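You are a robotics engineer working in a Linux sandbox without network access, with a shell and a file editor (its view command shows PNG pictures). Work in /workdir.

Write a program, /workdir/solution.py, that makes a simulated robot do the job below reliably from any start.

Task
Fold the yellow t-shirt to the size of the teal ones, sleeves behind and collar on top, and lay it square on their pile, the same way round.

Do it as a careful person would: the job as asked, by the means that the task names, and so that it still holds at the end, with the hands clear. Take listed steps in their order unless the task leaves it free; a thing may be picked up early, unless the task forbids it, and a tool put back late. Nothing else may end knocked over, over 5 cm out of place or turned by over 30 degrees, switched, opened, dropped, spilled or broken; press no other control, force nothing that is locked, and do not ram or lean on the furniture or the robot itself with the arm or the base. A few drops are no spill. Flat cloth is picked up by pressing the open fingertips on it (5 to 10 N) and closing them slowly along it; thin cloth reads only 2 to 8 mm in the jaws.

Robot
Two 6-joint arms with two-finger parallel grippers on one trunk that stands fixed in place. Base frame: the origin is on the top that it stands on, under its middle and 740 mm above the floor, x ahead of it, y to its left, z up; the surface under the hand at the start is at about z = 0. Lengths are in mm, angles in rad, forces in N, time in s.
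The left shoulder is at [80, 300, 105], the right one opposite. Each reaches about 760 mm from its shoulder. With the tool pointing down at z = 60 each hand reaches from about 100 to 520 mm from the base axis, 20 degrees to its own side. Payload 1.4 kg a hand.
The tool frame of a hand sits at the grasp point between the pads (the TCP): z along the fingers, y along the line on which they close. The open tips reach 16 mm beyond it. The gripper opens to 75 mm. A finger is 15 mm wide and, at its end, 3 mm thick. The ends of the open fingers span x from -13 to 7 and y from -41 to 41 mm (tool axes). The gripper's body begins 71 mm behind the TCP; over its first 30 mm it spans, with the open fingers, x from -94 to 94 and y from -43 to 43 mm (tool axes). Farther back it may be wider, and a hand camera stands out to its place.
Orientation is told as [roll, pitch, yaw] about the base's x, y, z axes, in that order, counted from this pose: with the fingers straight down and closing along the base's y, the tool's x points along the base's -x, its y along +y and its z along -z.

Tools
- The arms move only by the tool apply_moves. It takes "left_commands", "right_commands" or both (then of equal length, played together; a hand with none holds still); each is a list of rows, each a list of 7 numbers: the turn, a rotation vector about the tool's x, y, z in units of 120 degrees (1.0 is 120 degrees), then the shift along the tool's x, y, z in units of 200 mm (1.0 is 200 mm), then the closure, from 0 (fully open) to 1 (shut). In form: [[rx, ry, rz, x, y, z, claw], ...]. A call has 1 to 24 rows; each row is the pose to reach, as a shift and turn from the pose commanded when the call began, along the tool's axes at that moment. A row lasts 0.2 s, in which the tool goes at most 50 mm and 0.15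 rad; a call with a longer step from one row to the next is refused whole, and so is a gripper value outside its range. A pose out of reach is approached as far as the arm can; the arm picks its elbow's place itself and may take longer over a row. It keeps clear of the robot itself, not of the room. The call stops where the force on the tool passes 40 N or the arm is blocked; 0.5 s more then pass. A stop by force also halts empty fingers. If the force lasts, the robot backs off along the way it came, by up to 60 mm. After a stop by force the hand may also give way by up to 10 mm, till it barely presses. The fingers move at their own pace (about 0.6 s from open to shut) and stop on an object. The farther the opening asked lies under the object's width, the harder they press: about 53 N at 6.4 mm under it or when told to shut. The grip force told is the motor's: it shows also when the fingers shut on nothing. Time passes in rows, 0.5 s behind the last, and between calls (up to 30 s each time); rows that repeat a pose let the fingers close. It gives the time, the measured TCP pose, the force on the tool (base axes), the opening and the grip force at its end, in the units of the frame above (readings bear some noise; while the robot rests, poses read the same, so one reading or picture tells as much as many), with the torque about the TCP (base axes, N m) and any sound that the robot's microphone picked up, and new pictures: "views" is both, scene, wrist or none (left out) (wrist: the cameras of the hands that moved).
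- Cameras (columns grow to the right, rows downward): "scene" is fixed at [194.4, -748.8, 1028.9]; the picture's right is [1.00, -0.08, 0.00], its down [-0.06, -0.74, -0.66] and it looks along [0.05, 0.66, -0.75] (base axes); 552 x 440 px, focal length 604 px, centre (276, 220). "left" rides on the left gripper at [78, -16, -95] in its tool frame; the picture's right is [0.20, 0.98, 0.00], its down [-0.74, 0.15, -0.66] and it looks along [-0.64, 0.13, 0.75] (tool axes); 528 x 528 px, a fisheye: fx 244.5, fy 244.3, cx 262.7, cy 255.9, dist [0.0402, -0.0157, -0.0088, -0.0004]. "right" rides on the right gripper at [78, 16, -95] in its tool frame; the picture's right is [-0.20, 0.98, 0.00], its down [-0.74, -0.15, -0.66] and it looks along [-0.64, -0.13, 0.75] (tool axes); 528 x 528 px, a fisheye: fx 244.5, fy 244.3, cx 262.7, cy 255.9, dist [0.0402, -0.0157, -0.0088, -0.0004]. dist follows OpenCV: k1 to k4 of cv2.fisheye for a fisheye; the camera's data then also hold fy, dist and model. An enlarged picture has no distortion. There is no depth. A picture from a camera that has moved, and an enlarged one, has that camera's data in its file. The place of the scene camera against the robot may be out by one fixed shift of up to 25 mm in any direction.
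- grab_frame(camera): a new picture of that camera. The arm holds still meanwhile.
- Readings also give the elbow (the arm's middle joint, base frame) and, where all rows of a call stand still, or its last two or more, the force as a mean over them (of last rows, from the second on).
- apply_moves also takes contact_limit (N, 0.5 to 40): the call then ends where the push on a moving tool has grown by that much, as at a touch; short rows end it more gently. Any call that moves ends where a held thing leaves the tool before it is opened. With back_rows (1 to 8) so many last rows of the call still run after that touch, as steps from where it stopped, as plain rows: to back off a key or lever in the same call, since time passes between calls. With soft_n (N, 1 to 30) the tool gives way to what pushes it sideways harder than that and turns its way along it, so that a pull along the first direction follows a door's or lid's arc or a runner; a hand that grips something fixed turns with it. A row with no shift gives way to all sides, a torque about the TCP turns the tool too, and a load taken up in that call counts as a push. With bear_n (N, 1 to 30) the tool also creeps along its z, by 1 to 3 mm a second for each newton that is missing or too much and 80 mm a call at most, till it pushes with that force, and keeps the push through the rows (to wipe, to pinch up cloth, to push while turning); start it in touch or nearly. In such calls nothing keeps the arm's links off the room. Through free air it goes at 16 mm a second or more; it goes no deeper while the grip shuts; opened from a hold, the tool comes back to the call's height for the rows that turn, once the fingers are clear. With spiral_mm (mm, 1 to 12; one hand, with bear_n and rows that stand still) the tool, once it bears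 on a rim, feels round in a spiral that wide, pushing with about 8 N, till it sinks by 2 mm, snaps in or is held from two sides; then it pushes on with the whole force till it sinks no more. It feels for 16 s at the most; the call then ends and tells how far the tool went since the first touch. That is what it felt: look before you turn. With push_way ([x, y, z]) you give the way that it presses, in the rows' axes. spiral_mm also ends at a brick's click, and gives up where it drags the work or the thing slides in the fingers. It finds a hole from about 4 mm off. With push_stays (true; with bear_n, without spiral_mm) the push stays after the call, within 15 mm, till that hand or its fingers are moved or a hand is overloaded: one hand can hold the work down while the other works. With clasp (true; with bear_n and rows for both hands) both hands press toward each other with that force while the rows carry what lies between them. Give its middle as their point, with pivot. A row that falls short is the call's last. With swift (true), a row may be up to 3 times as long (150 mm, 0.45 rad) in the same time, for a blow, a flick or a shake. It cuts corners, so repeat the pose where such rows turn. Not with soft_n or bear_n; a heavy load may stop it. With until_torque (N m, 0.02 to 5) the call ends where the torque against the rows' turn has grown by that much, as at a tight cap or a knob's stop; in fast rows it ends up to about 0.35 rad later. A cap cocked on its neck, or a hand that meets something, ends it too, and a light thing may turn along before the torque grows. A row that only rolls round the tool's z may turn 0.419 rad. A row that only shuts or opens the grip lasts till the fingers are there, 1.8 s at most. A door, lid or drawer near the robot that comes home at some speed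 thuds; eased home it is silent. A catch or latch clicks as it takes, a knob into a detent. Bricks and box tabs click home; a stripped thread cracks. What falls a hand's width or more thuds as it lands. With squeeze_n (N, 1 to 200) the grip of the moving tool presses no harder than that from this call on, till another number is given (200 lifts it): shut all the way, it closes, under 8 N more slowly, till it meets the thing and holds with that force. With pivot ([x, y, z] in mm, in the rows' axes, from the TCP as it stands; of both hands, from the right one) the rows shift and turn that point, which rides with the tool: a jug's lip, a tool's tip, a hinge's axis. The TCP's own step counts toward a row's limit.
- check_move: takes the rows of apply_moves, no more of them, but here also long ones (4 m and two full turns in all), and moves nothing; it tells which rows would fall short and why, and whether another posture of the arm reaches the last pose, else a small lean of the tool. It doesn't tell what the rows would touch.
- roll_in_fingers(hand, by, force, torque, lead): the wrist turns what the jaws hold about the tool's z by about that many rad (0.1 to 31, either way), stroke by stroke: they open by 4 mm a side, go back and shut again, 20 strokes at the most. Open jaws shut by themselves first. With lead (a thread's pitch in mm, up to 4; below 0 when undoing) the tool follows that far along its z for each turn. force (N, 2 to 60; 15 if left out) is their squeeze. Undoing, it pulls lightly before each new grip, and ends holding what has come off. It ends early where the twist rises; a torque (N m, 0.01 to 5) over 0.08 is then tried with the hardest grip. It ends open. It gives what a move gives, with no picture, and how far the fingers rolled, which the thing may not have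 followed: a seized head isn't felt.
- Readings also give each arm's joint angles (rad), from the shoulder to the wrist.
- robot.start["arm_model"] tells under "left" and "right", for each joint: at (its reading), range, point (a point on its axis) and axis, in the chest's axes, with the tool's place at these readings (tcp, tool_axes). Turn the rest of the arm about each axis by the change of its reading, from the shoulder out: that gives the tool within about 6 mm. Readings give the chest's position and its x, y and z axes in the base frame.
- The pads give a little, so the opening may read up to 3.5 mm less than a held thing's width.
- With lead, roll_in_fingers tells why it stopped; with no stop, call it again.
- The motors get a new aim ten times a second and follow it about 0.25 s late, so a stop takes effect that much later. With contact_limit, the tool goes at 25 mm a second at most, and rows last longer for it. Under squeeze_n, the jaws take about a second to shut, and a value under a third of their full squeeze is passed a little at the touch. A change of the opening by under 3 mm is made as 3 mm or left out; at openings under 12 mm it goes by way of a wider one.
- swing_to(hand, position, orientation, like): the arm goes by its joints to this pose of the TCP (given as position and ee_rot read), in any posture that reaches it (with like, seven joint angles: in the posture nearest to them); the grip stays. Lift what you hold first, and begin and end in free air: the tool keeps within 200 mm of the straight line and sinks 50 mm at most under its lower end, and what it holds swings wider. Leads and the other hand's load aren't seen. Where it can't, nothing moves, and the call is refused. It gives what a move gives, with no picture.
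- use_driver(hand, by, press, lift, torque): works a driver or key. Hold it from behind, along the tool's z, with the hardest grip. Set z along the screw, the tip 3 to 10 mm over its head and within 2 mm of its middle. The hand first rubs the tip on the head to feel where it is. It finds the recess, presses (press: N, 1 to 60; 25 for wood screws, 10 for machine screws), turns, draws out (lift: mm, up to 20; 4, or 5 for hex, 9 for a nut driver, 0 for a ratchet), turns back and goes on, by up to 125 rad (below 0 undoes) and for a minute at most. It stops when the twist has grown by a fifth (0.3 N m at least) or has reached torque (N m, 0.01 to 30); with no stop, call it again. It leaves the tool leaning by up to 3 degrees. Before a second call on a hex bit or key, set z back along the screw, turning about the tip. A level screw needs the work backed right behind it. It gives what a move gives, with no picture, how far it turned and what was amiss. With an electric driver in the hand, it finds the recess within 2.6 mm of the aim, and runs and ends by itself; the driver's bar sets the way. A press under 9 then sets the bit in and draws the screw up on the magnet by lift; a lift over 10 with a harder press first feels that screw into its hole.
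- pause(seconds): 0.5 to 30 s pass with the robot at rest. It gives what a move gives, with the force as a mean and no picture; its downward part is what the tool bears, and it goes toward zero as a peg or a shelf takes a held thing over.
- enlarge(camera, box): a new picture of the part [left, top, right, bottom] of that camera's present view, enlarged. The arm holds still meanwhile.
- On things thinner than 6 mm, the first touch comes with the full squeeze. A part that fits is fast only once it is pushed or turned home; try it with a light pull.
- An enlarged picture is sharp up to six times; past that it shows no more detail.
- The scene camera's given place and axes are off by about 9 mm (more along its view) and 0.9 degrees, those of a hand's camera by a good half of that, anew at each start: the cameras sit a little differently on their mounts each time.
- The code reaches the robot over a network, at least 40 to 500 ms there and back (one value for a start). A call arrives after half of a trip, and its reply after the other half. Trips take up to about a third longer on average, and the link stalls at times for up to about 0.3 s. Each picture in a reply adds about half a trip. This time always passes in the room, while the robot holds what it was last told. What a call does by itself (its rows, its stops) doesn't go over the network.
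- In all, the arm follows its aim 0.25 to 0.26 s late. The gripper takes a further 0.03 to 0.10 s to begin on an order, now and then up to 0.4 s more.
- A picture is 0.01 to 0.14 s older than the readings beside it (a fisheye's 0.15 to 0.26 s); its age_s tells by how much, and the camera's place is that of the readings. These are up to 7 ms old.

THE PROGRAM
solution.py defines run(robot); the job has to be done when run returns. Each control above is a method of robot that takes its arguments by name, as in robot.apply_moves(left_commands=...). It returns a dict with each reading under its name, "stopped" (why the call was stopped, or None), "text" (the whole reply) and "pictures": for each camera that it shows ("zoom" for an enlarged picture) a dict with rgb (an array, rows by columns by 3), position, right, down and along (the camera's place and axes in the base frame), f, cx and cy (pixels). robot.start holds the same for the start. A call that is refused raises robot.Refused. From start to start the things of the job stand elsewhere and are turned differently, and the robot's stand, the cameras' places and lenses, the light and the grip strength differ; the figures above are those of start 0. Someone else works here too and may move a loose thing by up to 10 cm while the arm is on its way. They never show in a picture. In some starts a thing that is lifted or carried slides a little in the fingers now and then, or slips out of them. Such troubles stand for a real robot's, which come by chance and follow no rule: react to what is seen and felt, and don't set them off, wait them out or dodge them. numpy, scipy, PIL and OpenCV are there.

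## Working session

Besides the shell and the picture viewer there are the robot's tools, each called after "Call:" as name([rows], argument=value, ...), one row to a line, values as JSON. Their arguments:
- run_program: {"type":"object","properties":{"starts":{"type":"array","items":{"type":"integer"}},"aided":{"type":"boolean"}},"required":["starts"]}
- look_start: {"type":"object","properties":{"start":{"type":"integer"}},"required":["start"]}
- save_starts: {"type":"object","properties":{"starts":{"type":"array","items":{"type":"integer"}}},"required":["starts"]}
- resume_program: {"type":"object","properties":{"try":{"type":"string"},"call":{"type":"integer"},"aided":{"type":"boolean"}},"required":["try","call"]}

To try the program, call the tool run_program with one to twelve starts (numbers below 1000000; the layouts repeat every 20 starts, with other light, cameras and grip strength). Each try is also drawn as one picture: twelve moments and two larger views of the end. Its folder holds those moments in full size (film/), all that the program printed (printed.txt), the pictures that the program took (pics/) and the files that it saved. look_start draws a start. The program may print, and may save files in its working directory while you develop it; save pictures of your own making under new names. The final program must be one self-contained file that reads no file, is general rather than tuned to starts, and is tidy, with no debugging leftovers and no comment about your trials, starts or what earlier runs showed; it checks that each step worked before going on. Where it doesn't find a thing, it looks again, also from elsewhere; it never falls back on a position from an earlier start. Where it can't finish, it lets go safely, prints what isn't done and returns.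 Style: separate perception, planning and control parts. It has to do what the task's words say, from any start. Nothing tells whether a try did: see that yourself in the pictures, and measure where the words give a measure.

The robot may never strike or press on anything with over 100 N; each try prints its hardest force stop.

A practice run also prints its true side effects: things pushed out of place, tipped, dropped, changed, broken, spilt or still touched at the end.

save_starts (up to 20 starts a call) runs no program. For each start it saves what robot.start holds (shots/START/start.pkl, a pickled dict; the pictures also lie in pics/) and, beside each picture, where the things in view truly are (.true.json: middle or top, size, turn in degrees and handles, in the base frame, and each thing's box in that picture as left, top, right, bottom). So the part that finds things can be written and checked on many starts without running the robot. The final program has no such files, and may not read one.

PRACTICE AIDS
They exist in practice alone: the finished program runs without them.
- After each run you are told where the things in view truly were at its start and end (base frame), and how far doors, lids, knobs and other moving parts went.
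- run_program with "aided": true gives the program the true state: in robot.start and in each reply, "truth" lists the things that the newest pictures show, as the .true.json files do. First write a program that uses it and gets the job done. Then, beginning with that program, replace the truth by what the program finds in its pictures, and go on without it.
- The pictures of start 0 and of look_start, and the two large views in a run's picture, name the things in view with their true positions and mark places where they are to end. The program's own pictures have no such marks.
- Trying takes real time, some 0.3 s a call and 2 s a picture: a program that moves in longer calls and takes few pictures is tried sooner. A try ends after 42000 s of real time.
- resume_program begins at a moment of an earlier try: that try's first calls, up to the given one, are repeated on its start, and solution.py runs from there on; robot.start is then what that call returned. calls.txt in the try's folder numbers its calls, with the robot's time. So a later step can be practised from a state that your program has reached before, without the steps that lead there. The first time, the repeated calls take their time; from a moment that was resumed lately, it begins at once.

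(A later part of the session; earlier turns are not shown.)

```bash
cd /workdir; cat src/c_percept.py; sed -n 1,60p src/a_geom.py
```

```text
# --------------------------------------------------------------------------------------
# Perception: the shirt and the pile
# --------------------------------------------------------------------------------------

SHIRT_LENGTH, SHIRT_WIDTH, SLEEVE_REACH = 430.0, 322.0, 222.0  # the reach is from its middle line
SHIRT_AREA = 140e3
PRINT_DROP, PRINT_AREA = 160.0, 3400.0  # the drop is from the collar's tips to the print's middle
COLLAR_ARC = (62.0, 57.0)  # depth and half the width of the collar's seam
PILE_TOP, PACKET_RISE = 51.0, 14.0  # the rise is that of a folded shirt's outline over what it lies on


class TopView:
    """Hand-camera pictures laid on a level plane, one cell for each CELL mm; rows run along x, columns along y."""

    CELL = 1.5
    CORNER = np.array([10.0, -480.0])
    SHAPE = (380, 800)

    def __init__(self, views, z=0.0, strict=False):
        """With strict, a cell counts as yellow only if it does in every view: tall folds then cast no false outline."""
        self.z, cells = z, self.place(np.stack(np.indices(self.SHAPE), -1))
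        points = np.dstack([cells, np.full(self.SHAPE, z)])
        colours, weights = [], []
        for view in views:
            pixels = view.project(points).astype(np.float32)
            seen = cv2.remap(view.hidden, pixels, None, cv2.INTER_NEAREST, borderValue=1) == 0
            colour = cv2.remap(view.rgb, pixels, None, cv2.INTER_LINEAR).astype(np.float32)
            grey = colour[seen & (np.ptp(colour, axis=2) < 0.3 * colour.max(2)) & (colour.min(2) > 90)]
            colours.append(colour / (np.median(grey, 0) if len(grey) > 500 else 200.0))
            rays = points - view.position
            weights.append(seen * (1e5 * np.abs(rays[..., 2]) / np.linalg.norm(rays, axis=2) ** 3) ** 2)
        colours, weights = np.array(colours), np.array(weights)
        self.seen = weights.sum(0) > 0
        self.colour = (colours * weights[..., None]).sum(0) / (weights.sum(0)[..., None] + 1e-12)
        self.yellow = self._yellow(self.colour)
        if strict:
            self.yellow = np.where(weights > 0, self._yellow(colours), self.yellow).min(0)

    @staticmethod
    def _yellow(colour):
        r, g, b = np.moveaxis(colour, -1, 0)
        return (np.minimum((r + g) / 2, r) - b) / (np.maximum(r, g) + 0.1)

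    def place(self, cells):
        return self.CORNER + self.CELL * np.asarray(cells)

    @cached_property
    def shirt(self):
        return self._shape(self.yellow, 0.3)

    @cached_property
    def pile(self):
        r, g, b = np.moveaxis(self.colour, -1, 0)
        return self._shape((np.minimum(g, 1.3 * b) - r - 2 * np.maximum(b - 1.15 * g, 0)) / (g + 0.1), 0.3)

    @cached_property
    def printed(self):
        """Places of the cells that show the red print on the shirt's chest."""
        r, g, _ = np.moveaxis(self.colour, -1, 0)
        cloth, hue = self._cloth(3), g / (r + 1e-3)
        red = cloth & (hue < 0.84 * np.median(hue[cloth])) & (r > 0.55 * np.median(r[cloth]))
        return self.place(np.argwhere(red & (cv2.blur(red.astype(np.float32), (21, 21)) > 0.08)))

    @property
    def print_share(self):
        return len(self.printed) * self.CELL ** 2 / PRINT_AREA

    @property
    def face_up(self):
        return self.print_share > 0.45

    def print_middle(self, axis):
        axes = np.c_[axis, across(axis)]
        return axes @ np.percentile(self.printed @ axes, [1, 99], axis=0).mean(0)

    @cached_property
    def furrows(self):
        """For each cell of the shirt, by what share it is darker than those round it: seams, creases and letters."""
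        red = cv2.GaussianBlur(self.colour[..., 0], (0, 0), 1.0)
        filled = cv2.morphologyEx(red, cv2.MORPH_CLOSE, cv2.getStructuringElement(cv2.MORPH_ELLIPSE, (9, 9)))
        return (1 - red / (filled + 1e-3)) * self._cloth(5)

    def collar(self, near, axis):
        """The middle of the arc that the collar's seam draws near that place, or None if none shows."""
        angles, steps = np.linspace(-1.3, 1.3, 27), np.arange(-50.0, 51.0, 2.0)
        arc = np.c_[-np.cos(angles), np.sin(angles)] * COLLAR_ARC @ [axis, across(axis)]
        middles = near + np.array(list(itertools.product(steps, steps)))
        cells = [(middles[:, None] + line - self.CORNER) / self.CELL for line in (arc, 1.12 * arc)]
        on, beside = (sample(np.minimum(self.furrows, 0.06), line[..., ::-1]) for line in cells)
        scores = (on - beside).mean(1)
        return middles[scores.argmax()] if scores.max() > 0.025 else None

    def creased_area(self, collar, axis):
        """The area of the furrows that belong neither to the print nor to the collar and shoulders."""
        axes = np.c_[axis, across(axis)]
        cells = (self.place(np.argwhere((self.furrows > 0.07) & self._cloth(9))) - collar) @ axes
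        low, high = np.percentile((self.printed - collar) @ axes, [1, 99], axis=0)
        off_print = ((cells < low - 7) | (cells > high + 7)).any(1)
        off_collar = (np.linalg.norm(cells, axis=1) > 70) & (cells[:, 0] < -45)
        return np.count_nonzero(off_print & off_collar) * self.CELL ** 2

    def change_since(self, earlier, spots):
        """The area that has turned from shirt to table since an earlier view, or near the spots the other way."""
        bare = self.seen & (self.yellow < 0.15) & (self.colour.min(2) > 0.55)
        clear = cv2.dilate(earlier._cloth(1).astype(np.uint8), np.ones((29, 29))) == 0
        covered = self.place(np.argwhere(self._cloth(3) & clear & earlier.seen))
        near = np.linalg.norm(covered[:, None] - spots, axis=2).min(1) < 55
        return (np.count_nonzero(bare & earlier._cloth(21)) + np.count_nonzero(near)) * self.CELL ** 2

    def _cloth(self, margin):
        return cv2.erode((self.yellow > 0.3).astype(np.uint8), np.ones((margin, margin))) > 0

    def _shape(self, score, level):
        """The largest patch where the score passes the level, or None."""
        mask = (cv2.GaussianBlur(score.astype(np.float32), (0, 0), 0.7) > level).astype(np.uint8)
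        mask = cv2.morphologyEx(mask, cv2.MORPH_CLOSE, np.ones((3, 3)))
        contours = cv2.findContours(mask, cv2.RETR_EXTERNAL, cv2.CHAIN_APPROX_NONE)[0]
        largest = max(contours, key=cv2.contourArea, default=None)
        if largest is None or cv2.contourArea(largest) * self.CELL ** 2 < 5000:
            return None
        return Outline(self.place(largest[:, 0, ::-1]))


class Outline:
    """A closed outline, counter-clockwise, with a point every STEP mm."""

    STEP = 2.0

    def __init__(self, points):
        points = gaussian_filter1d(np.asarray(points, float), 1.2, axis=0, mode="wrap")
        signed = np.sum(across(points) * np.roll(points, -1, 0)) / 2
        points = np.vstack([points, points[:1]])[::1 if signed > 0 else -1]
        gone = np.r_[0, np.cumsum(np.linalg.norm(np.diff(points, axis=0), axis=1))]
        self.points = np.array([np.interp(np.arange(0, gone[-1], self.STEP), gone, c) for c in points.T]).T
        self.normals = -across(unit(np.roll(self.points, -3, 0) - np.roll(self.points, 3, 0)))
        self.area = abs(signed)

    def depth(self, point):
        """How far inside the outline a point lies; negative outside."""
        return cv2.pointPolygonTest(self.points.astype(np.float32), tuple(map(float, point)), True)

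    def corners(self, reach=22.0, widest=2.2):
        """Convex corners: their tip and the way into the cloth."""
        k = round(reach / self.STEP)
        ahead, behind = (unit(np.roll(self.points, s, 0) - self.points) for s in (-k, k))
        angle = np.arctan2((across(ahead) * behind).sum(1), (ahead * behind).sum(1)) % (2 * math.pi)
        tips = np.nonzero((angle == minimum_filter1d(angle, k + 1, mode="wrap")) & (angle < widest))[0]
        return [(self.points[i], unit(ahead[i] + behind[i])) for i in tips]

    def extremes(self):
        """The points that lie furthest in eight directions, each with the way back."""
        ways = direction(np.linspace(0, 2 * math.pi, 8, endpoint=False)).T
        return [(self.points[np.argmax(self.points @ way)], -way) for way in ways]

    def inward(self, point, reach=40.0):
        """The way into the cloth from a point of the outline."""
        return unit(self.points[np.linalg.norm(self.points - point, axis=1) < reach].mean(0) - point)

    def exit(self, origin, way):
        """How far a ray from inside runs till it last leaves the outline."""
        offset = self.points - origin
        side, along = offset @ across(way), offset @ way
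        crossings = along[(side * np.roll(side, 1) <= 0) & (along > 0)]
        return crossings.max(initial=0.0)

    def side(self, outward):
        """The straight side that faces about that way: its middle, its outward normal and its length."""
        facing = self.normals @ outward
        points = self.points[facing >= min(np.sort(facing)[-8], 0.8)]
        normals = np.array([direction(heading(outward) + a) for a in np.linspace(-0.35, 0.35, 71)])
        offsets = points @ normals.T
        support = (np.abs(offsets[:, None] - offsets[::3]) < 3).sum(0)
        i, j = np.unravel_index(support.argmax(), support.shape)
        points = points[np.abs(offsets[:, j] - offsets[3 * i, j]) < 4]
        normal = np.linalg.svd(points - points.mean(0))[2][1]
        return points.mean(0), normal * np.sign(normal @ outward), len(points) * self.STEP


@dataclass
class Oblong:
    """A flat piece of cloth: the middle of its lower end, the way to its collar, its length and its width."""
    foot: np.ndarray
    axis: np.ndarray
    length: float
    width: float

    def at(self, along, leftward=0.0):
        return self.foot + along * self.axis + leftward * across(self.axis)

    def measure(self, points):
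        """How far along and how far leftward points lie."""
        return (points - self.foot) @ np.c_[self.axis, across(self.axis)]


@dataclass
class Half(Oblong):
    """The shirt folded across, collar on top; its foot is on the fold."""
    hem: float  # how far from the fold the lower layers reach, beside the right shoulder


def oblong_of(outline, axis):
    """Fits the two long sides and the lower end of an outline whose collar lies about that way."""
    (a, normal_a, length_a), (b, normal_b, length_b) = (outline.side(s * across(axis)) for s in (1, -1))
    axis = -across(unit(normal_a * length_a - normal_b * length_b))
    end = outline.side(-axis)[0]
    foot = (a + b) / 2 + (end - (a + b) / 2) @ axis * axis
    return Oblong(foot, axis, np.percentile((outline.points - foot) @ axis, 99.5), (a - b) @ across(axis))


def pile_of(outline):
    """The top one of the folded shirts, if it shows whole; its collar is at the end with the notch."""
    if outline is None:
        return None
    box = cv2.boxPoints(cv2.minAreaRect(outline.points.astype(np.float32))).astype(float)
    lengthwise = max(box[1] - box[0], box[2] - box[1], key=np.linalg.norm)
    notches = {s: outline.depth(box.mean(0) + s * lengthwise / 2) for s in (1, -1)}
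    pile = oblong_of(outline, unit(lengthwise) * min(notches, key=notches.get))
    whole = pile.width > 0.45 * SHIRT_WIDTH and pile.length > 0.45 * SHIRT_LENGTH
    return pile if whole and outline.area > 0.88 * pile.width * pile.length else None


def hem_of(outline, axis):
    """The hem, as an oblong of no length, if the shirt ends in one with its collar about that way."""
    middle, outward, straight = outline.side(-axis)
    hem = Oblong(middle, -outward, 0.0, 0.0)
    along, leftward = hem.measure(outline.points).T
    ends = leftward[along < 25]
    hem.foot, hem.width = hem.at(0.0, (ends.max() + ends.min()) / 2), np.ptp(ends)
    return hem if abs(hem.width + 8 - SHIRT_WIDTH) < 40 and straight > 0.5 * hem.width and along.min() > -15 else None


def hems_of(outline, slack):
    """Straight edges of about the hem's length between two square corners, as oblongs of no length."""
    found = []
    for (a, into_a), (b, into_b) in itertools.permutations(outline.corners(reach=40.0, widest=2.1), 2):
        width, along = np.linalg.norm(b - a), unit(b - a)
        inward = across(along)
        if abs(width + 8 - SHIRT_WIDTH) > slack or min(into_a @ (inward + along), into_b @ (inward - along)) < 1.25:
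            continue
        if max(abs(outline.depth(p)) for p in np.linspace(a, b, 12)) < 0.55 * slack:
            found.append(Oblong((a + b) / 2, inward, 0.0, width))
    return found


def flat_of(top, axis):
    """The shirt, if it lies flat and face up with its collar about that way and its print in the middle.

    Its place is taken from the print and the side seams, since the hem may curl."""
    if top.shirt.area < 0.86 * SHIRT_AREA or top.print_share < 0.7:
        return None
    axis = oblong_of(top.shirt, axis).axis
    foot = top.print_middle(axis) + (PRINT_DROP - SHIRT_LENGTH) * axis
    sides = np.array([[top.shirt.exit(foot + share * SHIRT_LENGTH * axis, s * across(axis)) for s in (1, -1)]
                      for share in (0.25, 0.45)])
    if np.abs(sides - SHIRT_WIDTH / 2).max() > 14:
        return None
    left, right = sides[-1]
    return Oblong(foot + (left - right) / 2 * across(axis), axis, SHIRT_LENGTH, left + right)


def half_of(top, axis):
    """The shirt, if it lies smoothly folded across with its collar about that way."""
    middle, outward, width = top.shirt.side(-axis)
    if top.print_share < 0.7 or width < 0.88 * SHIRT_WIDTH:
        return None
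    half = Half(middle, -outward, 0.0, width, 0.0)
    along, leftward = half.measure(top.print_middle(half.axis))
    if abs(leftward) > 8:
        half.foot = half.at(0.0, leftward)
    half.length, half.hem = along + PRINT_DROP, top.shirt.exit(half.at(0.0, -0.3 * SHIRT_WIDTH), half.axis)
    return half if abs(leftward) < 16 and abs(half.length + half.hem - SHIRT_LENGTH) < 20 else None


def faults_of(top, pile):
    """What keeps the folded shirt on the pile from being neat, in words."""
    if top.shirt is None or top.print_share < 0.7:
        return ["its front does not lie on top of the pile"]
    collar = top.collar(pile.at(pile.length - 8), pile.axis)
    if collar is None:
        return ["its collar does not show"]
    middle = np.array([pile.length / 2, 0.0])
    outward = np.array([[1, 0], [-1, 0], [0, 1], [0, -1]])
    reaches = (pile.measure(top.shirt.points) - middle) @ outward.T
    facing = pile.measure(pile.foot + top.shirt.normals) @ outward.T
    edges = np.array([np.percentile(reach[way >= min(way.max(), 0.7)], 60) for reach, way in zip(reaches.T, facing.T)])
    excess = edges - np.repeat([pile.length + 4, pile.width + 6], 2) / 2
    collar_off = pile.measure(collar) - middle - (edges[0] - 5, edges[2:] @ (0.5, -0.5))
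    corner_gap = -min(top.shirt.depth(pile.at(0.0, side * pile.width / 2)) for side in (1, -1))
    checks = {"its edges are off the pile's": np.abs(excess).max() > 19 or top.pile is not None,
              "its size is not the pile's": np.abs(excess[::2] + excess[1::2]).max() > 17,
              "a part of it sticks out": (reaches.max(0) - edges).max() > 15,
              "it is not square": top.shirt.area < 0.88 * edges[:2].sum() * edges[2:].sum() or corner_gap > 25,
              "it is creased": top.creased_area(collar, pile.axis) > 200,
              "its collar is out of place": np.abs(collar_off).max() > 21}
    return [fault for fault, found in checks.items() if found]
"""Folds a crumpled t-shirt with two arms and lays it on a pile of folded ones.

Lengths are in mm, angles in rad, in the robot's base frame; the table top is z = 0.
"""
import copy
import itertools
import math
from contextlib import suppress
from dataclasses import dataclass, replace
from functools import cached_property

import cv2
import numpy as np
from scipy.ndimage import gaussian_filter1d, map_coordinates, minimum_filter1d
from scipy.optimize import least_squares
from scipy.spatial.transform import Rotation

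LEFT, RIGHT = HANDS = ("left", "right")
DOWN = np.diag([-1.0, 1.0, -1.0])
UP = np.array([0.0, 0.0, 1.0])
FINGER_TIP = np.array([0.0, 0.0, 16.0])
CAMERA_SPOT = np.array([78.0, 0.0, -95.0])
JOINTS = [0, 1, 3, 4, 5, 6]
FULL_OPENING = 75.0


class Trouble(Exception):
    """A step did not work out; the text says which."""


class OutOfReach(Trouble):
    """The arms cannot do what was planned."""


class Hopeless(Trouble):
    """Trying again would not help."""


# --------------------------------------------------------------------------------------
# Geometry
# --------------------------------------------------------------------------------------

def wrap(angle):
    return (angle + math.pi) % (2 * math.pi) - math.pi


def unit(v):
    v = np.asarray(v, float)
    return v / (np.linalg.norm(v, axis=-1, keepdims=True) + 1e-12)


def heading(v):
    return np.arctan2(v[1], v[0])


def direction(angle):
    return np.array([np.cos(angle), np.sin(angle)])


def across(v):
```

```bash
cd /workdir; ls runs | tail -60 | tr '\n' ' '; echo; cat dev/t_fin.py; cat dev/e9.py; cat dev/seq.sh; grep -v "^ " runs/017_start90/log.txt | cut -c1-170 | head -70
```

```text
013_start36 013_start37 013_start38 013_start39 013_start40 013_start41 013_start42 013_start43 013_start44 013_start45 013_start46 013_start47 014_start48 014_start49 014_start50 014_start51 014_start52 014_start53 014_start54 014_start55 014_start56 014_start57 014_start58 014_start59 015_start60 015_start61 015_start62 015_start63 015_start64 015_start65 015_start66 015_start67 015_start68 015_start69 015_start70 015_start71 016_start72 016_start73 016_start74 016_start75 016_start76 016_start77 016_start78 016_start79 016_start80 016_start81 016_start82 016_start83 017_start84 017_start85 017_start86 017_start87 017_start88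 017_start89 017_start90 017_start91 017_start92 017_start93 017_start94 017_start95 
# final views with the pile's outline: python3 t_fin.py run starts...   (n:k picks the k-th final)
from rv import *
import re
def packet(top,pile):
    offsets = pile.measure(top.shirt.points) - (pile.length / 2, 0.0)
    outward = np.array([[1, 0], [-1, 0], [0, 1], [0, -1]])
    reaches, facing = offsets @ outward.T, pile.measure(pile.foot + top.shirt.normals) @ outward.T
    edges = np.array([np.percentile(reach[way >= min(way.max(), 0.7)], 60) for reach, way in zip(reaches.T, facing.T)])
    c=pile.measure(top.print_middle(pile.axis))-(pile.length/2,0)
    return f'edges(collar,fold,far,near) {(edges-np.repeat([pile.length,pile.width],2)/2).round()} out {(reaches.max(0)-edges).round()} size {edges[:2].sum():.0f}x{edges[2:].sum():.0f} box {reaches.max(0)[:2].sum():.0f}x{reaches.max(0)[2:].sum():.0f} collar {(c+(160-pile.length/2,0)).round()}'
if __name__=='__main__':
  ims=[];L=[]
  for a in sys.argv[2:]:
    n,_,j=a.partition(':'); r=f'{sys.argv[1]}_start{n}'; R,K,C=load(r); t=open(f'/workdir/runs/{r}/log.txt').read(); m=re.findall(r'# final (\d+)',t)
    if not m: continue
    k=int(m[int(j or 0)]); v=C.view(R[max(j for j in R if j<=k)],RIGHT); im=ortho(v,x0=150,x1=490,y0=-350,y1=-10,res=0.9,z=65).copy()
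    p=re.findall(r'# pile Oblong\(foot=array\(\[(.*?)\]\), axis=array\(\[(.*?)\]\), length=np.float64\((.*?)\), width=np.float64\((.*?)\)',t[:t.index(f'# final {k}')])[-1]
    o=Oblong(np.array(eval(p[0])),np.array(eval(p[1])),float(p[2]),float(p[3]))
    P=np.array([o.at(a,b*o.width/2) for a,b in((0,1),(0,-1),(o.length,-1),(o.length,1))]); cv2.polylines(im,[(np.c_[-10-P[:,1],490-P[:,0]]/0.9).round().astype(np.int32)],True,(255,0,0),1)
    ims.append(im); L.append(f'{a} {k}'); top=TopView([v],65); print(a,f'pile {o.length:.0f}x{o.width:.0f}',packet(top,o),len(faults_of(top,o)))
  sheet(ims,4,labels=L)


VARIANTS = {}


def experiment(bot, wrap_method):
    pass
#!/bin/sh
# step sequence of each run of a batch
for d in /workdir/runs/$1_start*; do echo -n "${d##*start}: "; grep -E "# (step|final|print Looking|ruled)|STOP" $d/log.txt | sed -E 's/ *# step (\w+).*/\1/; s/ *# final ([0-9]+) (.*)/FINAL\1\2/; s/ *# print Looking again, as (.{0,28}).*/!(\1)/; s/ *# ruled out (.*)/X/; s/^([0-9]+) .*STOP (.{0,50}).*/STOP\1(\2)/' | tr '\n' ' ' | sed -E 's/spread/sp/g; s/flatten/fl/g; s/halve/ha/g; s/turn /tu /g; s/stack/ST/g; s/(X )(X )+/XX /g' | cut -c1-330; echo; done
1 apply_moves rows 10 t=2.8 real 13/14 | l [277.1, 239.3, 180.4] F[1.2, 0.7, 0.8] w0.0 g37.3 | r [276.1, -238.9, 177.4] F[1.7, 0.0, 0.5] w0.0 g39.5   
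2 apply_moves rows 10 t=5.7 real 11/24 | l [351.4, 215.4, 517.8] F[0.2, 0.7, -0.2] w0.0 g36.4 | r [352.6, -211.3, 518.3] F[0.8, 0.5, 0.7] w0.0 g39.2   
3 apply_moves rows 20 t=10.7 real 13/38 | l [265.6, 159.6, 169.0] F[-0.2, -1.4, 0.3] w0.0 g37.1 | r [265.1, -437.0, 335.4] F[1.0, 0.0, 1.5] w0.0 g39.2   
4 apply_moves rows 11 t=13.9 real 10/48 | l [289.3, -130.8, 225.7] F[-1.7, 2.4, -2.3] w0.0 g37.2 | r [264.2, -437.1, 334.2] F[0.6, -0.6, 2.0] w0.0 g39.2   
5 apply_moves rows 14 t=17.6 real 10/58 | l [189.3, -54.6, 217.8] F[-0.3, -1.1, -0.3] w0.0 g36.8 | r [263.3, -436.7, 332.8] F[-0.6, -0.1, -1.3] w0.0 g39.3   
6 apply_moves rows 9 t=20.3 real 8/66 | l [295.3, -70.6, 473.0] F[-1.1, 0.9, -2.2] w0.0 g36.9 | r [263.3, -436.9, 332.8] F[0.3, -0.2, 1.1] w0.0 g39.5   
7 apply_moves rows 16 t=24.4 real 12/78 | l [261.7, 439.7, 333.3] F[0.8, 0.2, 1.3] w0.0 g36.9 | r [265.2, -161.1, 170.5] F[0.3, 1.3, -0.4] w0.0 g39.4   
8 apply_moves rows 11 t=27.6 real 9/87 | l [262.0, 439.3, 333.3] F[1.0, 0.2, -0.8] w0.0 g37.2 | r [290.6, 130.0, 227.7] F[-2.9, -2.4, -1.2] w0.0 g39.3   
9 apply_moves rows 14 t=31.3 real 11/97 | l [262.4, 438.9, 333.0] F[-0.9, 0.6, -1.0] w0.0 g36.9 | r [189.0, 56.1, 218.5] F[-0.5, -0.2, -1.4] w0.0 g39.5   
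10 apply_moves rows 9 t=34.1 real 8/106 | l [263.1, 437.9, 333.2] F[-1.3, 0.4, 0.6] w0.0 g37.0 | r [295.5, 73.4, 472.1] F[0.3, 1.0, 2.1] w0.0 g39.6   
11 swing_to rows 0 t=35.2 real 3/108 | l [263.0, 438.0, 333.2] F[-1.4, 0.5, -0.7] w0.0 g36.8 | r [295.5, 73.3, 472.1] F[-0.2, 1.8, 1.9] w0.0 g39.1   
12 swing_to rows 0 t=36.1 real 2/111 | l [262.8, 438.3, 333.2] F[-0.1, -0.9, -0.5] w0.0 g37.2 | r [295.4, 72.8, 469.2] F[1.1, 2.2, 3.3] w0.0 g39.4   
13 apply_moves rows 12 t=42.2 real 15/130 | l [361.9, 266.6, 515.6] F[-0.1, 1.0, 1.7] w0.0 g36.3 | r [350.5, -213.7, 513.4] F[0.4, 1.0, 2.6] w0.0 g39.0   
14 apply_moves rows 9 t=45.1 real 8/138 | l [362.0, 265.7, 515.3] F[-0.1, 1.8, 1.8] w0.0 g36.7 | r [292.9, 69.6, 475.1] F[-0.1, 0.0, -1.7] w0.0 g39.1   
15 apply_moves rows 6 t=53.4 real 19/182 | l [360.1, 278.2, 155.5] F[2.8, 1.9, 3.2] w36.2 g0.2 | r [157.8, 181.4, 159.2] F[1.1, 10.6, 4.9] w35.4 g0.1   
16 check_move rows 22 t=None real 1/183   every row is in reach
17 apply_moves rows 8 t=56.0 real 7/191 | l [362.5, 274.0, 60.7] F[-0.2, 0.1, -0.4] w36.2 g0.0 | r [157.1, 183.2, 72.2] F[1.0, 0.0, 1.8] w35.4 g0.1   
18 apply_moves rows 17 t=60.7 real 138/330 | l [361.3, 276.9, 12.0] F[-1.5, -0.3, 5.2] w2.7 g34.6 | r [158.8, 180.9, 30.2] F[-0.2, -2.5, 7.1] w2.7 g39.4   
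19 apply_moves rows 17 t=64.8 real 151/481 | l [412.3, 346.7, 374.8] F[0.9, -0.2, -0.5] w2.7 g34.0 | r [395.6, 6.0, 379.8] F[-3.1, -1.1, -4.7] w2.7 g39.1   
20 apply_moves rows 3 t=66.1 real 36/518 | l [413.5, 370.0, 376.5] F[-1.4, -3.3, -2.5] w2.7 g33.5 | r [393.4, -17.9, 379.6] F[-2.2, 1.3, -2.5] w2.7 g38.8   
21 apply_moves rows 10 t=69.3 real 74/591 | l [413.5, 370.1, 376.6] F[-0.6, -1.4, -2.5] w2.7 g34.0 | r [393.5, -17.3, 385.7] F[-1.6, -1.2, -1.8] w0.0 g39.1   
22 apply_moves rows 1 t=70.2 real 22/613 | l [412.1, 349.8, 373.5] F[3.4, 6.1, 7.0] w2.7 g33.7 | r [395.1, 8.7, 386.5] F[-6.4, -4.8, -10.0] w0.0 g39.4   
23 apply_moves rows 3 t=71.5 real 28/641 | l [394.3, 349.5, 379.8] F[2.7, 1.7, 3.5] w2.7 g33.6 | r [372.7, 82.5, 388.2] F[-4.3, -7.5, -10.1] w0.0 g39.7   
24 apply_moves rows 6 t=73.4 real 48/689 | l [390.3, 351.9, 196.1] F[2.0, 1.3, 2.4] w2.7 g34.1 | r [377.9, 86.8, 198.6] F[2.5, 1.8, 3.1] w0.0 g39.4   
25 apply_moves rows 6 t=75.3 real 92/781 | l [243.0, 360.5, 60.9] F[2.3, -1.8, 2.1] w2.7 g33.5 | r [231.3, 87.8, 82.4] F[2.3, 0.9, 2.0] w0.0 g39.2   
26 apply_moves rows 7 t=77.7 real 90/871 | l [271.6, 358.0, 182.2] F[-1.3, -1.3, -3.8] w35.6 g0.1 | r [254.5, 87.0, 196.6] F[-2.7, -5.4, -5.4] w35.9 g0.0   
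27 apply_moves rows 15 t=81.4 real 13/884 | l [362.6, 264.6, 515.9] F[0.1, 0.0, -0.8] w0.0 g39.4 | r [351.4, -213.0, 514.7] F[-0.4, 0.5, -1.6] w0.0 g39.1   
28 apply_moves rows 9 t=84.3 real 10/894 | l [362.6, 264.2, 516.0] F[0.3, 0.7, -1.5] w0.0 g39.6 | r [293.3, 73.5, 473.4] F[-1.5, -1.0, -2.3] w0.0 g39.2   
29 apply_moves rows 7 t=95.0 real 28/930 | l [278.7, 311.1, 153.0] F[-4.5, -0.2, -3.5] w36.2 g0.1 | r [274.8, -443.7, 350.5] F[4.3, 0.7, 7.7] w35.6 g0.0   
30 check_move rows 21 t=None real 1/931   every row is in reach
31 apply_moves rows 8 t=97.5 real 8/940 | l [280.0, 310.9, 65.5] F[0.8, -0.9, 1.4] w36.2 g0.1 | r [272.8, -444.0, 349.8] F[0.3, -0.3, 1.9] w35.6 g0.1   
32 apply_moves rows 14 t=102.4 real 196/1137 | l [278.9, 309.0, 18.9] F[-0.6, -0.8, 6.4] w3.5 g44.5 | r [271.3, -444.0, 350.1] F[1.6, -0.6, 1.3] w0.0 g36.0   
33 apply_moves rows 11 t=105.3 real 101/1238 | l [333.7, 235.2, 269.3] F[-0.4, -0.7, -1.4] w3.5 g44.6 | r [271.2, -444.0, 350.1] F[0.7, 0.2, 0.9] w0.0 g36.8   
34 apply_moves rows 13 t=108.7 real 116/1353 | l [255.7, 149.7, 73.9] F[2.2, 0.9, 0.1] w3.2 g44.1 | r [271.2, -444.0, 350.1] F[0.0, 0.0, 0.8] w0.0 g36.5   
35 apply_moves rows 21 t=113.6 real 81/1434 | l [362.9, 264.7, 516.2] F[1.2, -0.2, 2.9] w0.0 g39.4 | r [296.6, 67.2, 474.4] F[-1.0, -0.7, -0.7] w0.0 g39.9   
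36 apply_moves rows 6 t=118.8 real 14/1451 | l [452.9, 328.0, 155.7] F[-3.1, -1.0, -1.3] w35.6 g0.1 | r [218.7, 178.5, 161.7] F[0.7, 2.4, 3.7] w35.9 g0.1   
37 check_move rows 20 t=None real 1/1452   every row is in reach
38 apply_moves rows 8 t=121.3 real 8/1461 | l [449.9, 326.1, 59.7] F[-1.1, -1.0, -0.8] w35.6 g0.0 | r [218.3, 182.1, 74.2] F[0.2, 0.7, 0.6] w35.9 g0.1   
39 apply_moves rows 18 t=126.2 real 168/1629 | l [450.6, 327.0, 16.9] F[-1.1, -0.2, 5.9] w4.1 g41.1 | r [221.5, 180.3, 29.1] F[0.6, -1.1, 8.5] w3.5 g32.0   
40 apply_moves rows 16 t=130.1 real 202/1832 | l [414.4, 342.7, 381.9] F[2.1, 0.1, 2.8] w3.5 g38.9 | r [395.5, 8.3, 380.6] F[0.9, 1.4, 1.0] w3.2 g31.7   
41 apply_moves rows 3 t=131.4 real 36/1868 | l [416.9, 364.5, 384.4] F[-0.5, -1.4, -1.0] w3.5 g38.5 | r [393.6, -16.5, 380.6] F[2.0, 2.1, 3.3] w3.2 g31.7   
42 apply_moves rows 3 t=132.7 real 41/1909 | l [442.6, 382.2, 384.2] F[-1.4, -3.4, -2.5] w3.5 g38.5 | r [417.1, -36.0, 385.5] F[-2.3, 1.2, -3.3] w3.2 g31.5   
43 apply_moves rows 3 t=134.0 real 39/1948 | l [468.9, 396.0, 385.0] F[-1.7, -3.7, -4.1] w3.5 g38.9 | r [439.6, -49.6, 385.3] F[-3.7, 1.9, -6.4] w3.2 g31.6   
44 apply_moves rows 21 t=139.5 real 178/2127 | l [191.3, 428.4, 30.1] F[0.9, 0.5, -0.7] w3.2 g38.1 | r [133.5, 6.1, 42.5] F[1.5, 7.9, 1.3] w3.2 g31.1   
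45 apply_moves rows 22 t=144.9 real 60/2187 | l [359.9, 267.5, 517.0] F[0.2, 1.4, 1.9] w0.0 g39.2 | r [293.9, 70.2, 472.6] F[-0.4, -1.1, -1.2] w0.0 g39.7   
46 apply_moves rows 7 t=151.0 real 15/2205 | l [438.2, 281.5, 157.1] F[-11.5, -0.4, -6.0] w35.9 g0.1 | r [136.5, 9.1, 150.0] F[1.0, 0.7, 1.5] w35.9 g0.1   
47 check_move rows 20 t=None real 1/2206   every row is in reach
48 apply_moves rows 8 t=153.6 real 8/2215 | l [437.0, 281.2, 65.9] F[0.5, 1.0, 0.7] w35.9 g0.2 | r [135.2, 9.4, 62.9] F[0.3, -0.9, 0.4] w35.9 g0.1   
49 apply_moves rows 14 t=157.7 real 112/2328 | l [437.4, 279.1, 18.3] F[2.4, 0.4, 6.9] w3.0 g50.5 | r [132.9, 8.9, 15.7] F[1.0, -1.4, 5.5] w4.1 g48.9   
50 apply_moves rows 17 t=161.8 real 179/2507 | l [419.0, 334.9, 383.5] F[6.3, 0.7, 8.0] w3.0 g51.0 | r [384.4, 15.7, 387.9] F[-4.3, -6.2, -10.3] w3.8 g47.6   
51 apply_moves rows 3 t=163.1 real 64/2571 | l [420.4, 357.4, 385.7] F[-1.7, -0.3, -3.0] w3.0 g50.7 | r [384.9, -6.9, 383.4] F[2.3, 1.6, 2.4] w3.8 g47.3   
52 apply_moves rows 3 t=164.4 real 71/2642 | l [447.1, 380.6, 384.3] F[-3.0, -1.7, -6.1] w3.0 g50.8 | r [409.4, -29.6, 381.9] F[0.4, 1.4, 0.0] w3.8 g47.2   
53 apply_moves rows 3 t=165.7 real 73/2715 | l [472.7, 394.1, 383.2] F[-3.6, -3.7, -6.8] w3.0 g51.2 | r [430.3, -45.3, 387.1] F[-1.9, 1.1, -0.8] w3.8 g47.7   
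54 apply_moves rows 22 t=170.8 real 246/2961 | l [196.7, 433.9, 29.4] F[4.9, 3.5, 0.7] w3.0 g51.0 | r [131.7, 7.0, 27.9] F[1.4, 0.8, 0.8] w3.8 g47.4   
55 apply_moves rows 23 t=176.2 real 72/3033 | l [362.6, 264.2, 514.4] F[-1.1, 0.7, -1.6] w0.0 g39.3 | r [296.3, 73.5, 470.9] F[-1.3, -0.9, -3.4] w0.0 g39.2   
56 apply_moves rows 7 t=182.4 real 15/3052 | l [438.2, 347.7, 155.1] F[1.5, 0.8, 2.1] w35.6 g0.1 | r [392.0, 79.7, 157.1] F[9.2, 9.6, 5.6] w35.9 g0.0   
57 check_move rows 21 t=None real 1/3053   every row is in reach
58 apply_moves rows 8 t=184.9 real 8/3061 | l [435.3, 346.8, 63.7] F[0.1, 1.8, 1.2] w35.6 g0.0 | r [391.0, 80.7, 61.2] F[-1.2, -1.3, -1.4] w35.9 g0.1   
59 apply_moves rows 18 t=189.8 real 132/3193 | l [429.3, 349.0, 17.4] F[-2.1, -0.2, 6.4] w2.7 g51.1 | r [391.8, 82.9, 21.0] F[2.1, 1.3, 8.5] w3.2 g51.1   
60 apply_moves rows 20 t=194.6 real 134/3328 | l [535.2, 287.5, 457.4] F[3.0, 1.1, 3.9] w2.7 g51.2 | r [507.5, 6.0, 458.7] F[-8.0, -4.8, -11.3] w3.0 g51.0   
61 apply_moves rows 22 t=199.7 real 116/3444 | l [209.4, 383.6, 23.7] F[1.2, 1.6, 0.2] w2.7 g50.7 | r [102.0, 134.4, 25.1] F[1.2, 0.9, 2.8] w3.0 g51.1   
62 apply_moves rows 20 t=204.7 real 64/3508 | l [357.3, 262.4, 514.2] F[-0.1, 1.9, 0.3] w0.0 g39.1 | r [297.5, 70.0, 469.9] F[-0.3, -0.7, -0.7] w0.0 g39.4   
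63 apply_moves rows 6 t=209.7 real 12/3523 | l [204.1, 384.1, 151.0] F[5.0, 1.2, 3.8] w35.9 g0.0 | r [93.2, 133.3, 154.4] F[2.4, 12.0, 5.0] w36.2 g0.0   
64 check_move rows 20 t=None real 2/3525   every row is in reach
65 apply_moves rows 8 t=212.2 real 8/3533 | l [203.1, 385.7, 64.9] F[0.9, -0.6, 1.5] w35.9 g0.1 | r [95.2, 133.7, 61.8] F[0.4, 1.2, 1.3] w36.2 g0.0   
66 apply_moves rows 15 t=216.6 real 72/3606 | l [203.5, 385.3, 19.4] F[-0.1, 0.1, 6.0] w4.3 g7.8 | r [92.9, 133.1, 17.6] F[0.3, 0.7, 7.1] w4.1 g37.0   
67 apply_moves rows 18 t=220.9 real 102/3708 | l [444.1, 323.2, 474.2] F[-2.4, -0.4, -4.1] w4.1 g6.7 | r [231.3, 143.4, 473.1] F[-1.5, -1.6, -3.5] w3.8 g35.4   
68 apply_moves rows 19 t=225.5 real 106/3814 | l [459.4, -28.9, 28.4] F[4.1, -3.0, 1.6] w4.1 g6.5 | r [179.1, 73.2, 38.8] F[1.0, 1.7, 0.7] w3.8 g35.6   
69 apply_moves rows 22 t=230.8 real 111/3925 | l [358.9, 261.2, 518.9] F[-0.8, -0.3, 5.4] w0.0 g37.9 | r [296.4, 72.8, 473.2] F[-1.6, -1.7, -3.2] w0.0 g35.2   
70 apply_moves rows 21 t=240.2 real 25/3954 | l [175.9, 0.2, 159.0] F[0.9, 0.5, 0.7] w35.9 g0.1 | r [463.1, -14.9, 152.3] F[-3.8, -2.3, -0.5] w36.2 g0.0   
```

```bash
cd /workdir/dev; ./seq.sh 015; ./seq.sh 016; grep -E "^ *# (step stack|final|print)" ../runs/017_start90/log.txt ../runs/015_start70/log.txt ../runs/015_start71/log.txt ../runs/017_start91/log.txt | cut -c9-230; python3 t_fin.py 017 90:0 90:1 90:2 91:-1 | cut -c1-200
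```

```text
60: sp fl ha ST FINAL50[] unfold sp tu fl ha ST FINAL106[] 

61: sp tu fl ha XX ST FINAL63[] unfold sp tu fl ha XX ST FINAL124[] 

62: sp fl ha ST FINAL50[] unfold sp fl tu fl !(the right hand caught no clo) fl ha ST FINAL119[] 

63: sp tu fl ha XX ST FINAL62[] unfold !(the right hand lost the clot) sp tu fl ha XX ST FINAL126[] 

64: sp tu fl ha ST FINAL59[] unfold sp tu fl ha XX ST FINAL118[] 

65: sp fl ha X ST FINAL52[] unfold sp tu fl ha XX ST FINAL112[] 

66: drag sp !(the shirt has been moved) sp !(the shirt has been moved) sp X sp tu sp fl sp fl sp sp fl ha ST FINAL142[] 

67: drag sp sp sp sp fl ha XX ST FINAL91[] 

68: sp !(the left hand lost the cloth) sp tu fl ha sp fl ha XX ST FINAL105[] 

69: sp fl !(the right hand lost the clot) sp sp sp sp fl tu fl ha ST FINAL120["its edges are off the pile's"] 

70: sp fl ha !(the left hand lost the cloth) sp fl ha ST FINAL81["its edges are off the pile's", "its size is not the pile's", 'its collar is out of place'] unfold sp tu fl ha ST FINAL136['its front does not lie on top of the pile'] 

71: sp fl ha ST !(the right hand lost the clot) sp sp fl ha ST FINAL103[] 

72: sp fl ha ST FINAL50[] 

73: sp tu fl ha X ST FINAL61[] 

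74: sp fl ha X ST FINAL52[] 

75: sp tu fl ha X ST FINAL60[] 

76: sp fl ha X ST FINAL51[] 

77: sp tu fl ha ST FINAL59[] 

78: sp fl ha ST FINAL50[] 

79: sp tu fl ha XX ST FINAL63[] 

80: sp fl ha ST FINAL50[] 

81: sp tu fl ha XX ST FINAL63[] 

82: sp fl ha X ST FINAL52[] 

83: sp tu fl ha XX ST FINAL63[] 

017_start90/log.txt:   # print Looking again, as the right hand lost the cloth
017_start90/log.txt:   # step stack cost 7.3 gap 17/8 l [206. 138.] swerve 0.30 r [372.  70.] swerve 0.00
017_start90/log.txt:   # final 123 ["its size is not the pile's"]
017_start90/log.txt:   # print Folding the shirt again, as its size is not the pile's
017_start90/log.txt:   # step stack cost 6.5 gap 18/9 l [207. 138.] swerve 0.30 r [374.  69.] swerve 0.00
017_start90/log.txt:   # final 178 ['its collar is out of place']
017_start90/log.txt:   # print Not done: the shirt is on the pile, but its collar is out of place.
017_start90/log.txt:   # print sim 179 calls, real 8737
015_start70/log.txt:   # print Looking again, as the left hand lost the cloth
015_start70/log.txt:   # step stack cost 2.9 gap 31/31 l [228. 129.] swerve -0.00 r [385.  80.] swerve 0.00
015_start70/log.txt:   # final 81 ["its edges are off the pile's", "its size is not the pile's", 'its collar is out of place']
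015_start70/log.txt:   # print Folding the shirt again, as its edges are off the pile's and its size is not the pile's and its collar is out of place
015_start70/log.txt:   # step stack cost 7.3 gap 17/7 l [206. 106.] swerve 0.30 r [371.  50.] swerve 0.00
015_start70/log.txt:   # final 136 ['its front does not lie on top of the pile']
015_start70/log.txt:   # print Not done: the shirt is on the pile, but its front does not lie on top of the pile.
015_start70/log.txt:   # print sim 137 calls, real 7885
015_start71/log.txt:   # step stack cost 4.7 gap 22/18 l [201. 141.] swerve 0.30 r [364.  64.] swerve 0.00
015_start71/log.txt:   # print Looking again, as the right hand lost the cloth
015_start71/log.txt:   # step stack cost 7.5 gap 15/10 l [206. 141.] swerve 0.30 r [369.  71.] swerve -0.00
015_start71/log.txt:   # final 103 []
015_start71/log.txt:   # print Done.
015_start71/log.txt:   # print sim 104 calls, real 7444
017_start91/log.txt:   # step stack cost 7.3 gap 14/9 l [213. 135.] swerve 0.30 r [379.  70.] swerve -0.00
017_start91/log.txt:   # final 50 []
017_start91/log.txt:   # print Done.
017_start91/log.txt:   # print sim 51 calls, real 3172
90:0 pile 211x171 edges(collar,fold,far,near) [ -7.  14. -14.  -1.] out [3. 3. 2. 5.] size 218x156 box 223x163 collar [-3. -2.] 1
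90:1 pile 212x171 edges(collar,fold,far,near) [-4.  8. -9.  4.] out [4. 5. 3. 6.] size 215x166 box 225x174 collar [ 2. 10.] 1Traceback (most recent call last):
  File "/workdir/dev/t_fin.py", line 16, in <module>
    k=int(m[int(j or 0)]); v=C.view(R[max(j for j in R if j<=k)],RIGHT); im=ortho(v,x0=150,x1=490,y0=-350,y1=-10,res=0.9,z=65).copy()
          ~^^^^^^^^^^^^^
IndexError: list index out of range
```

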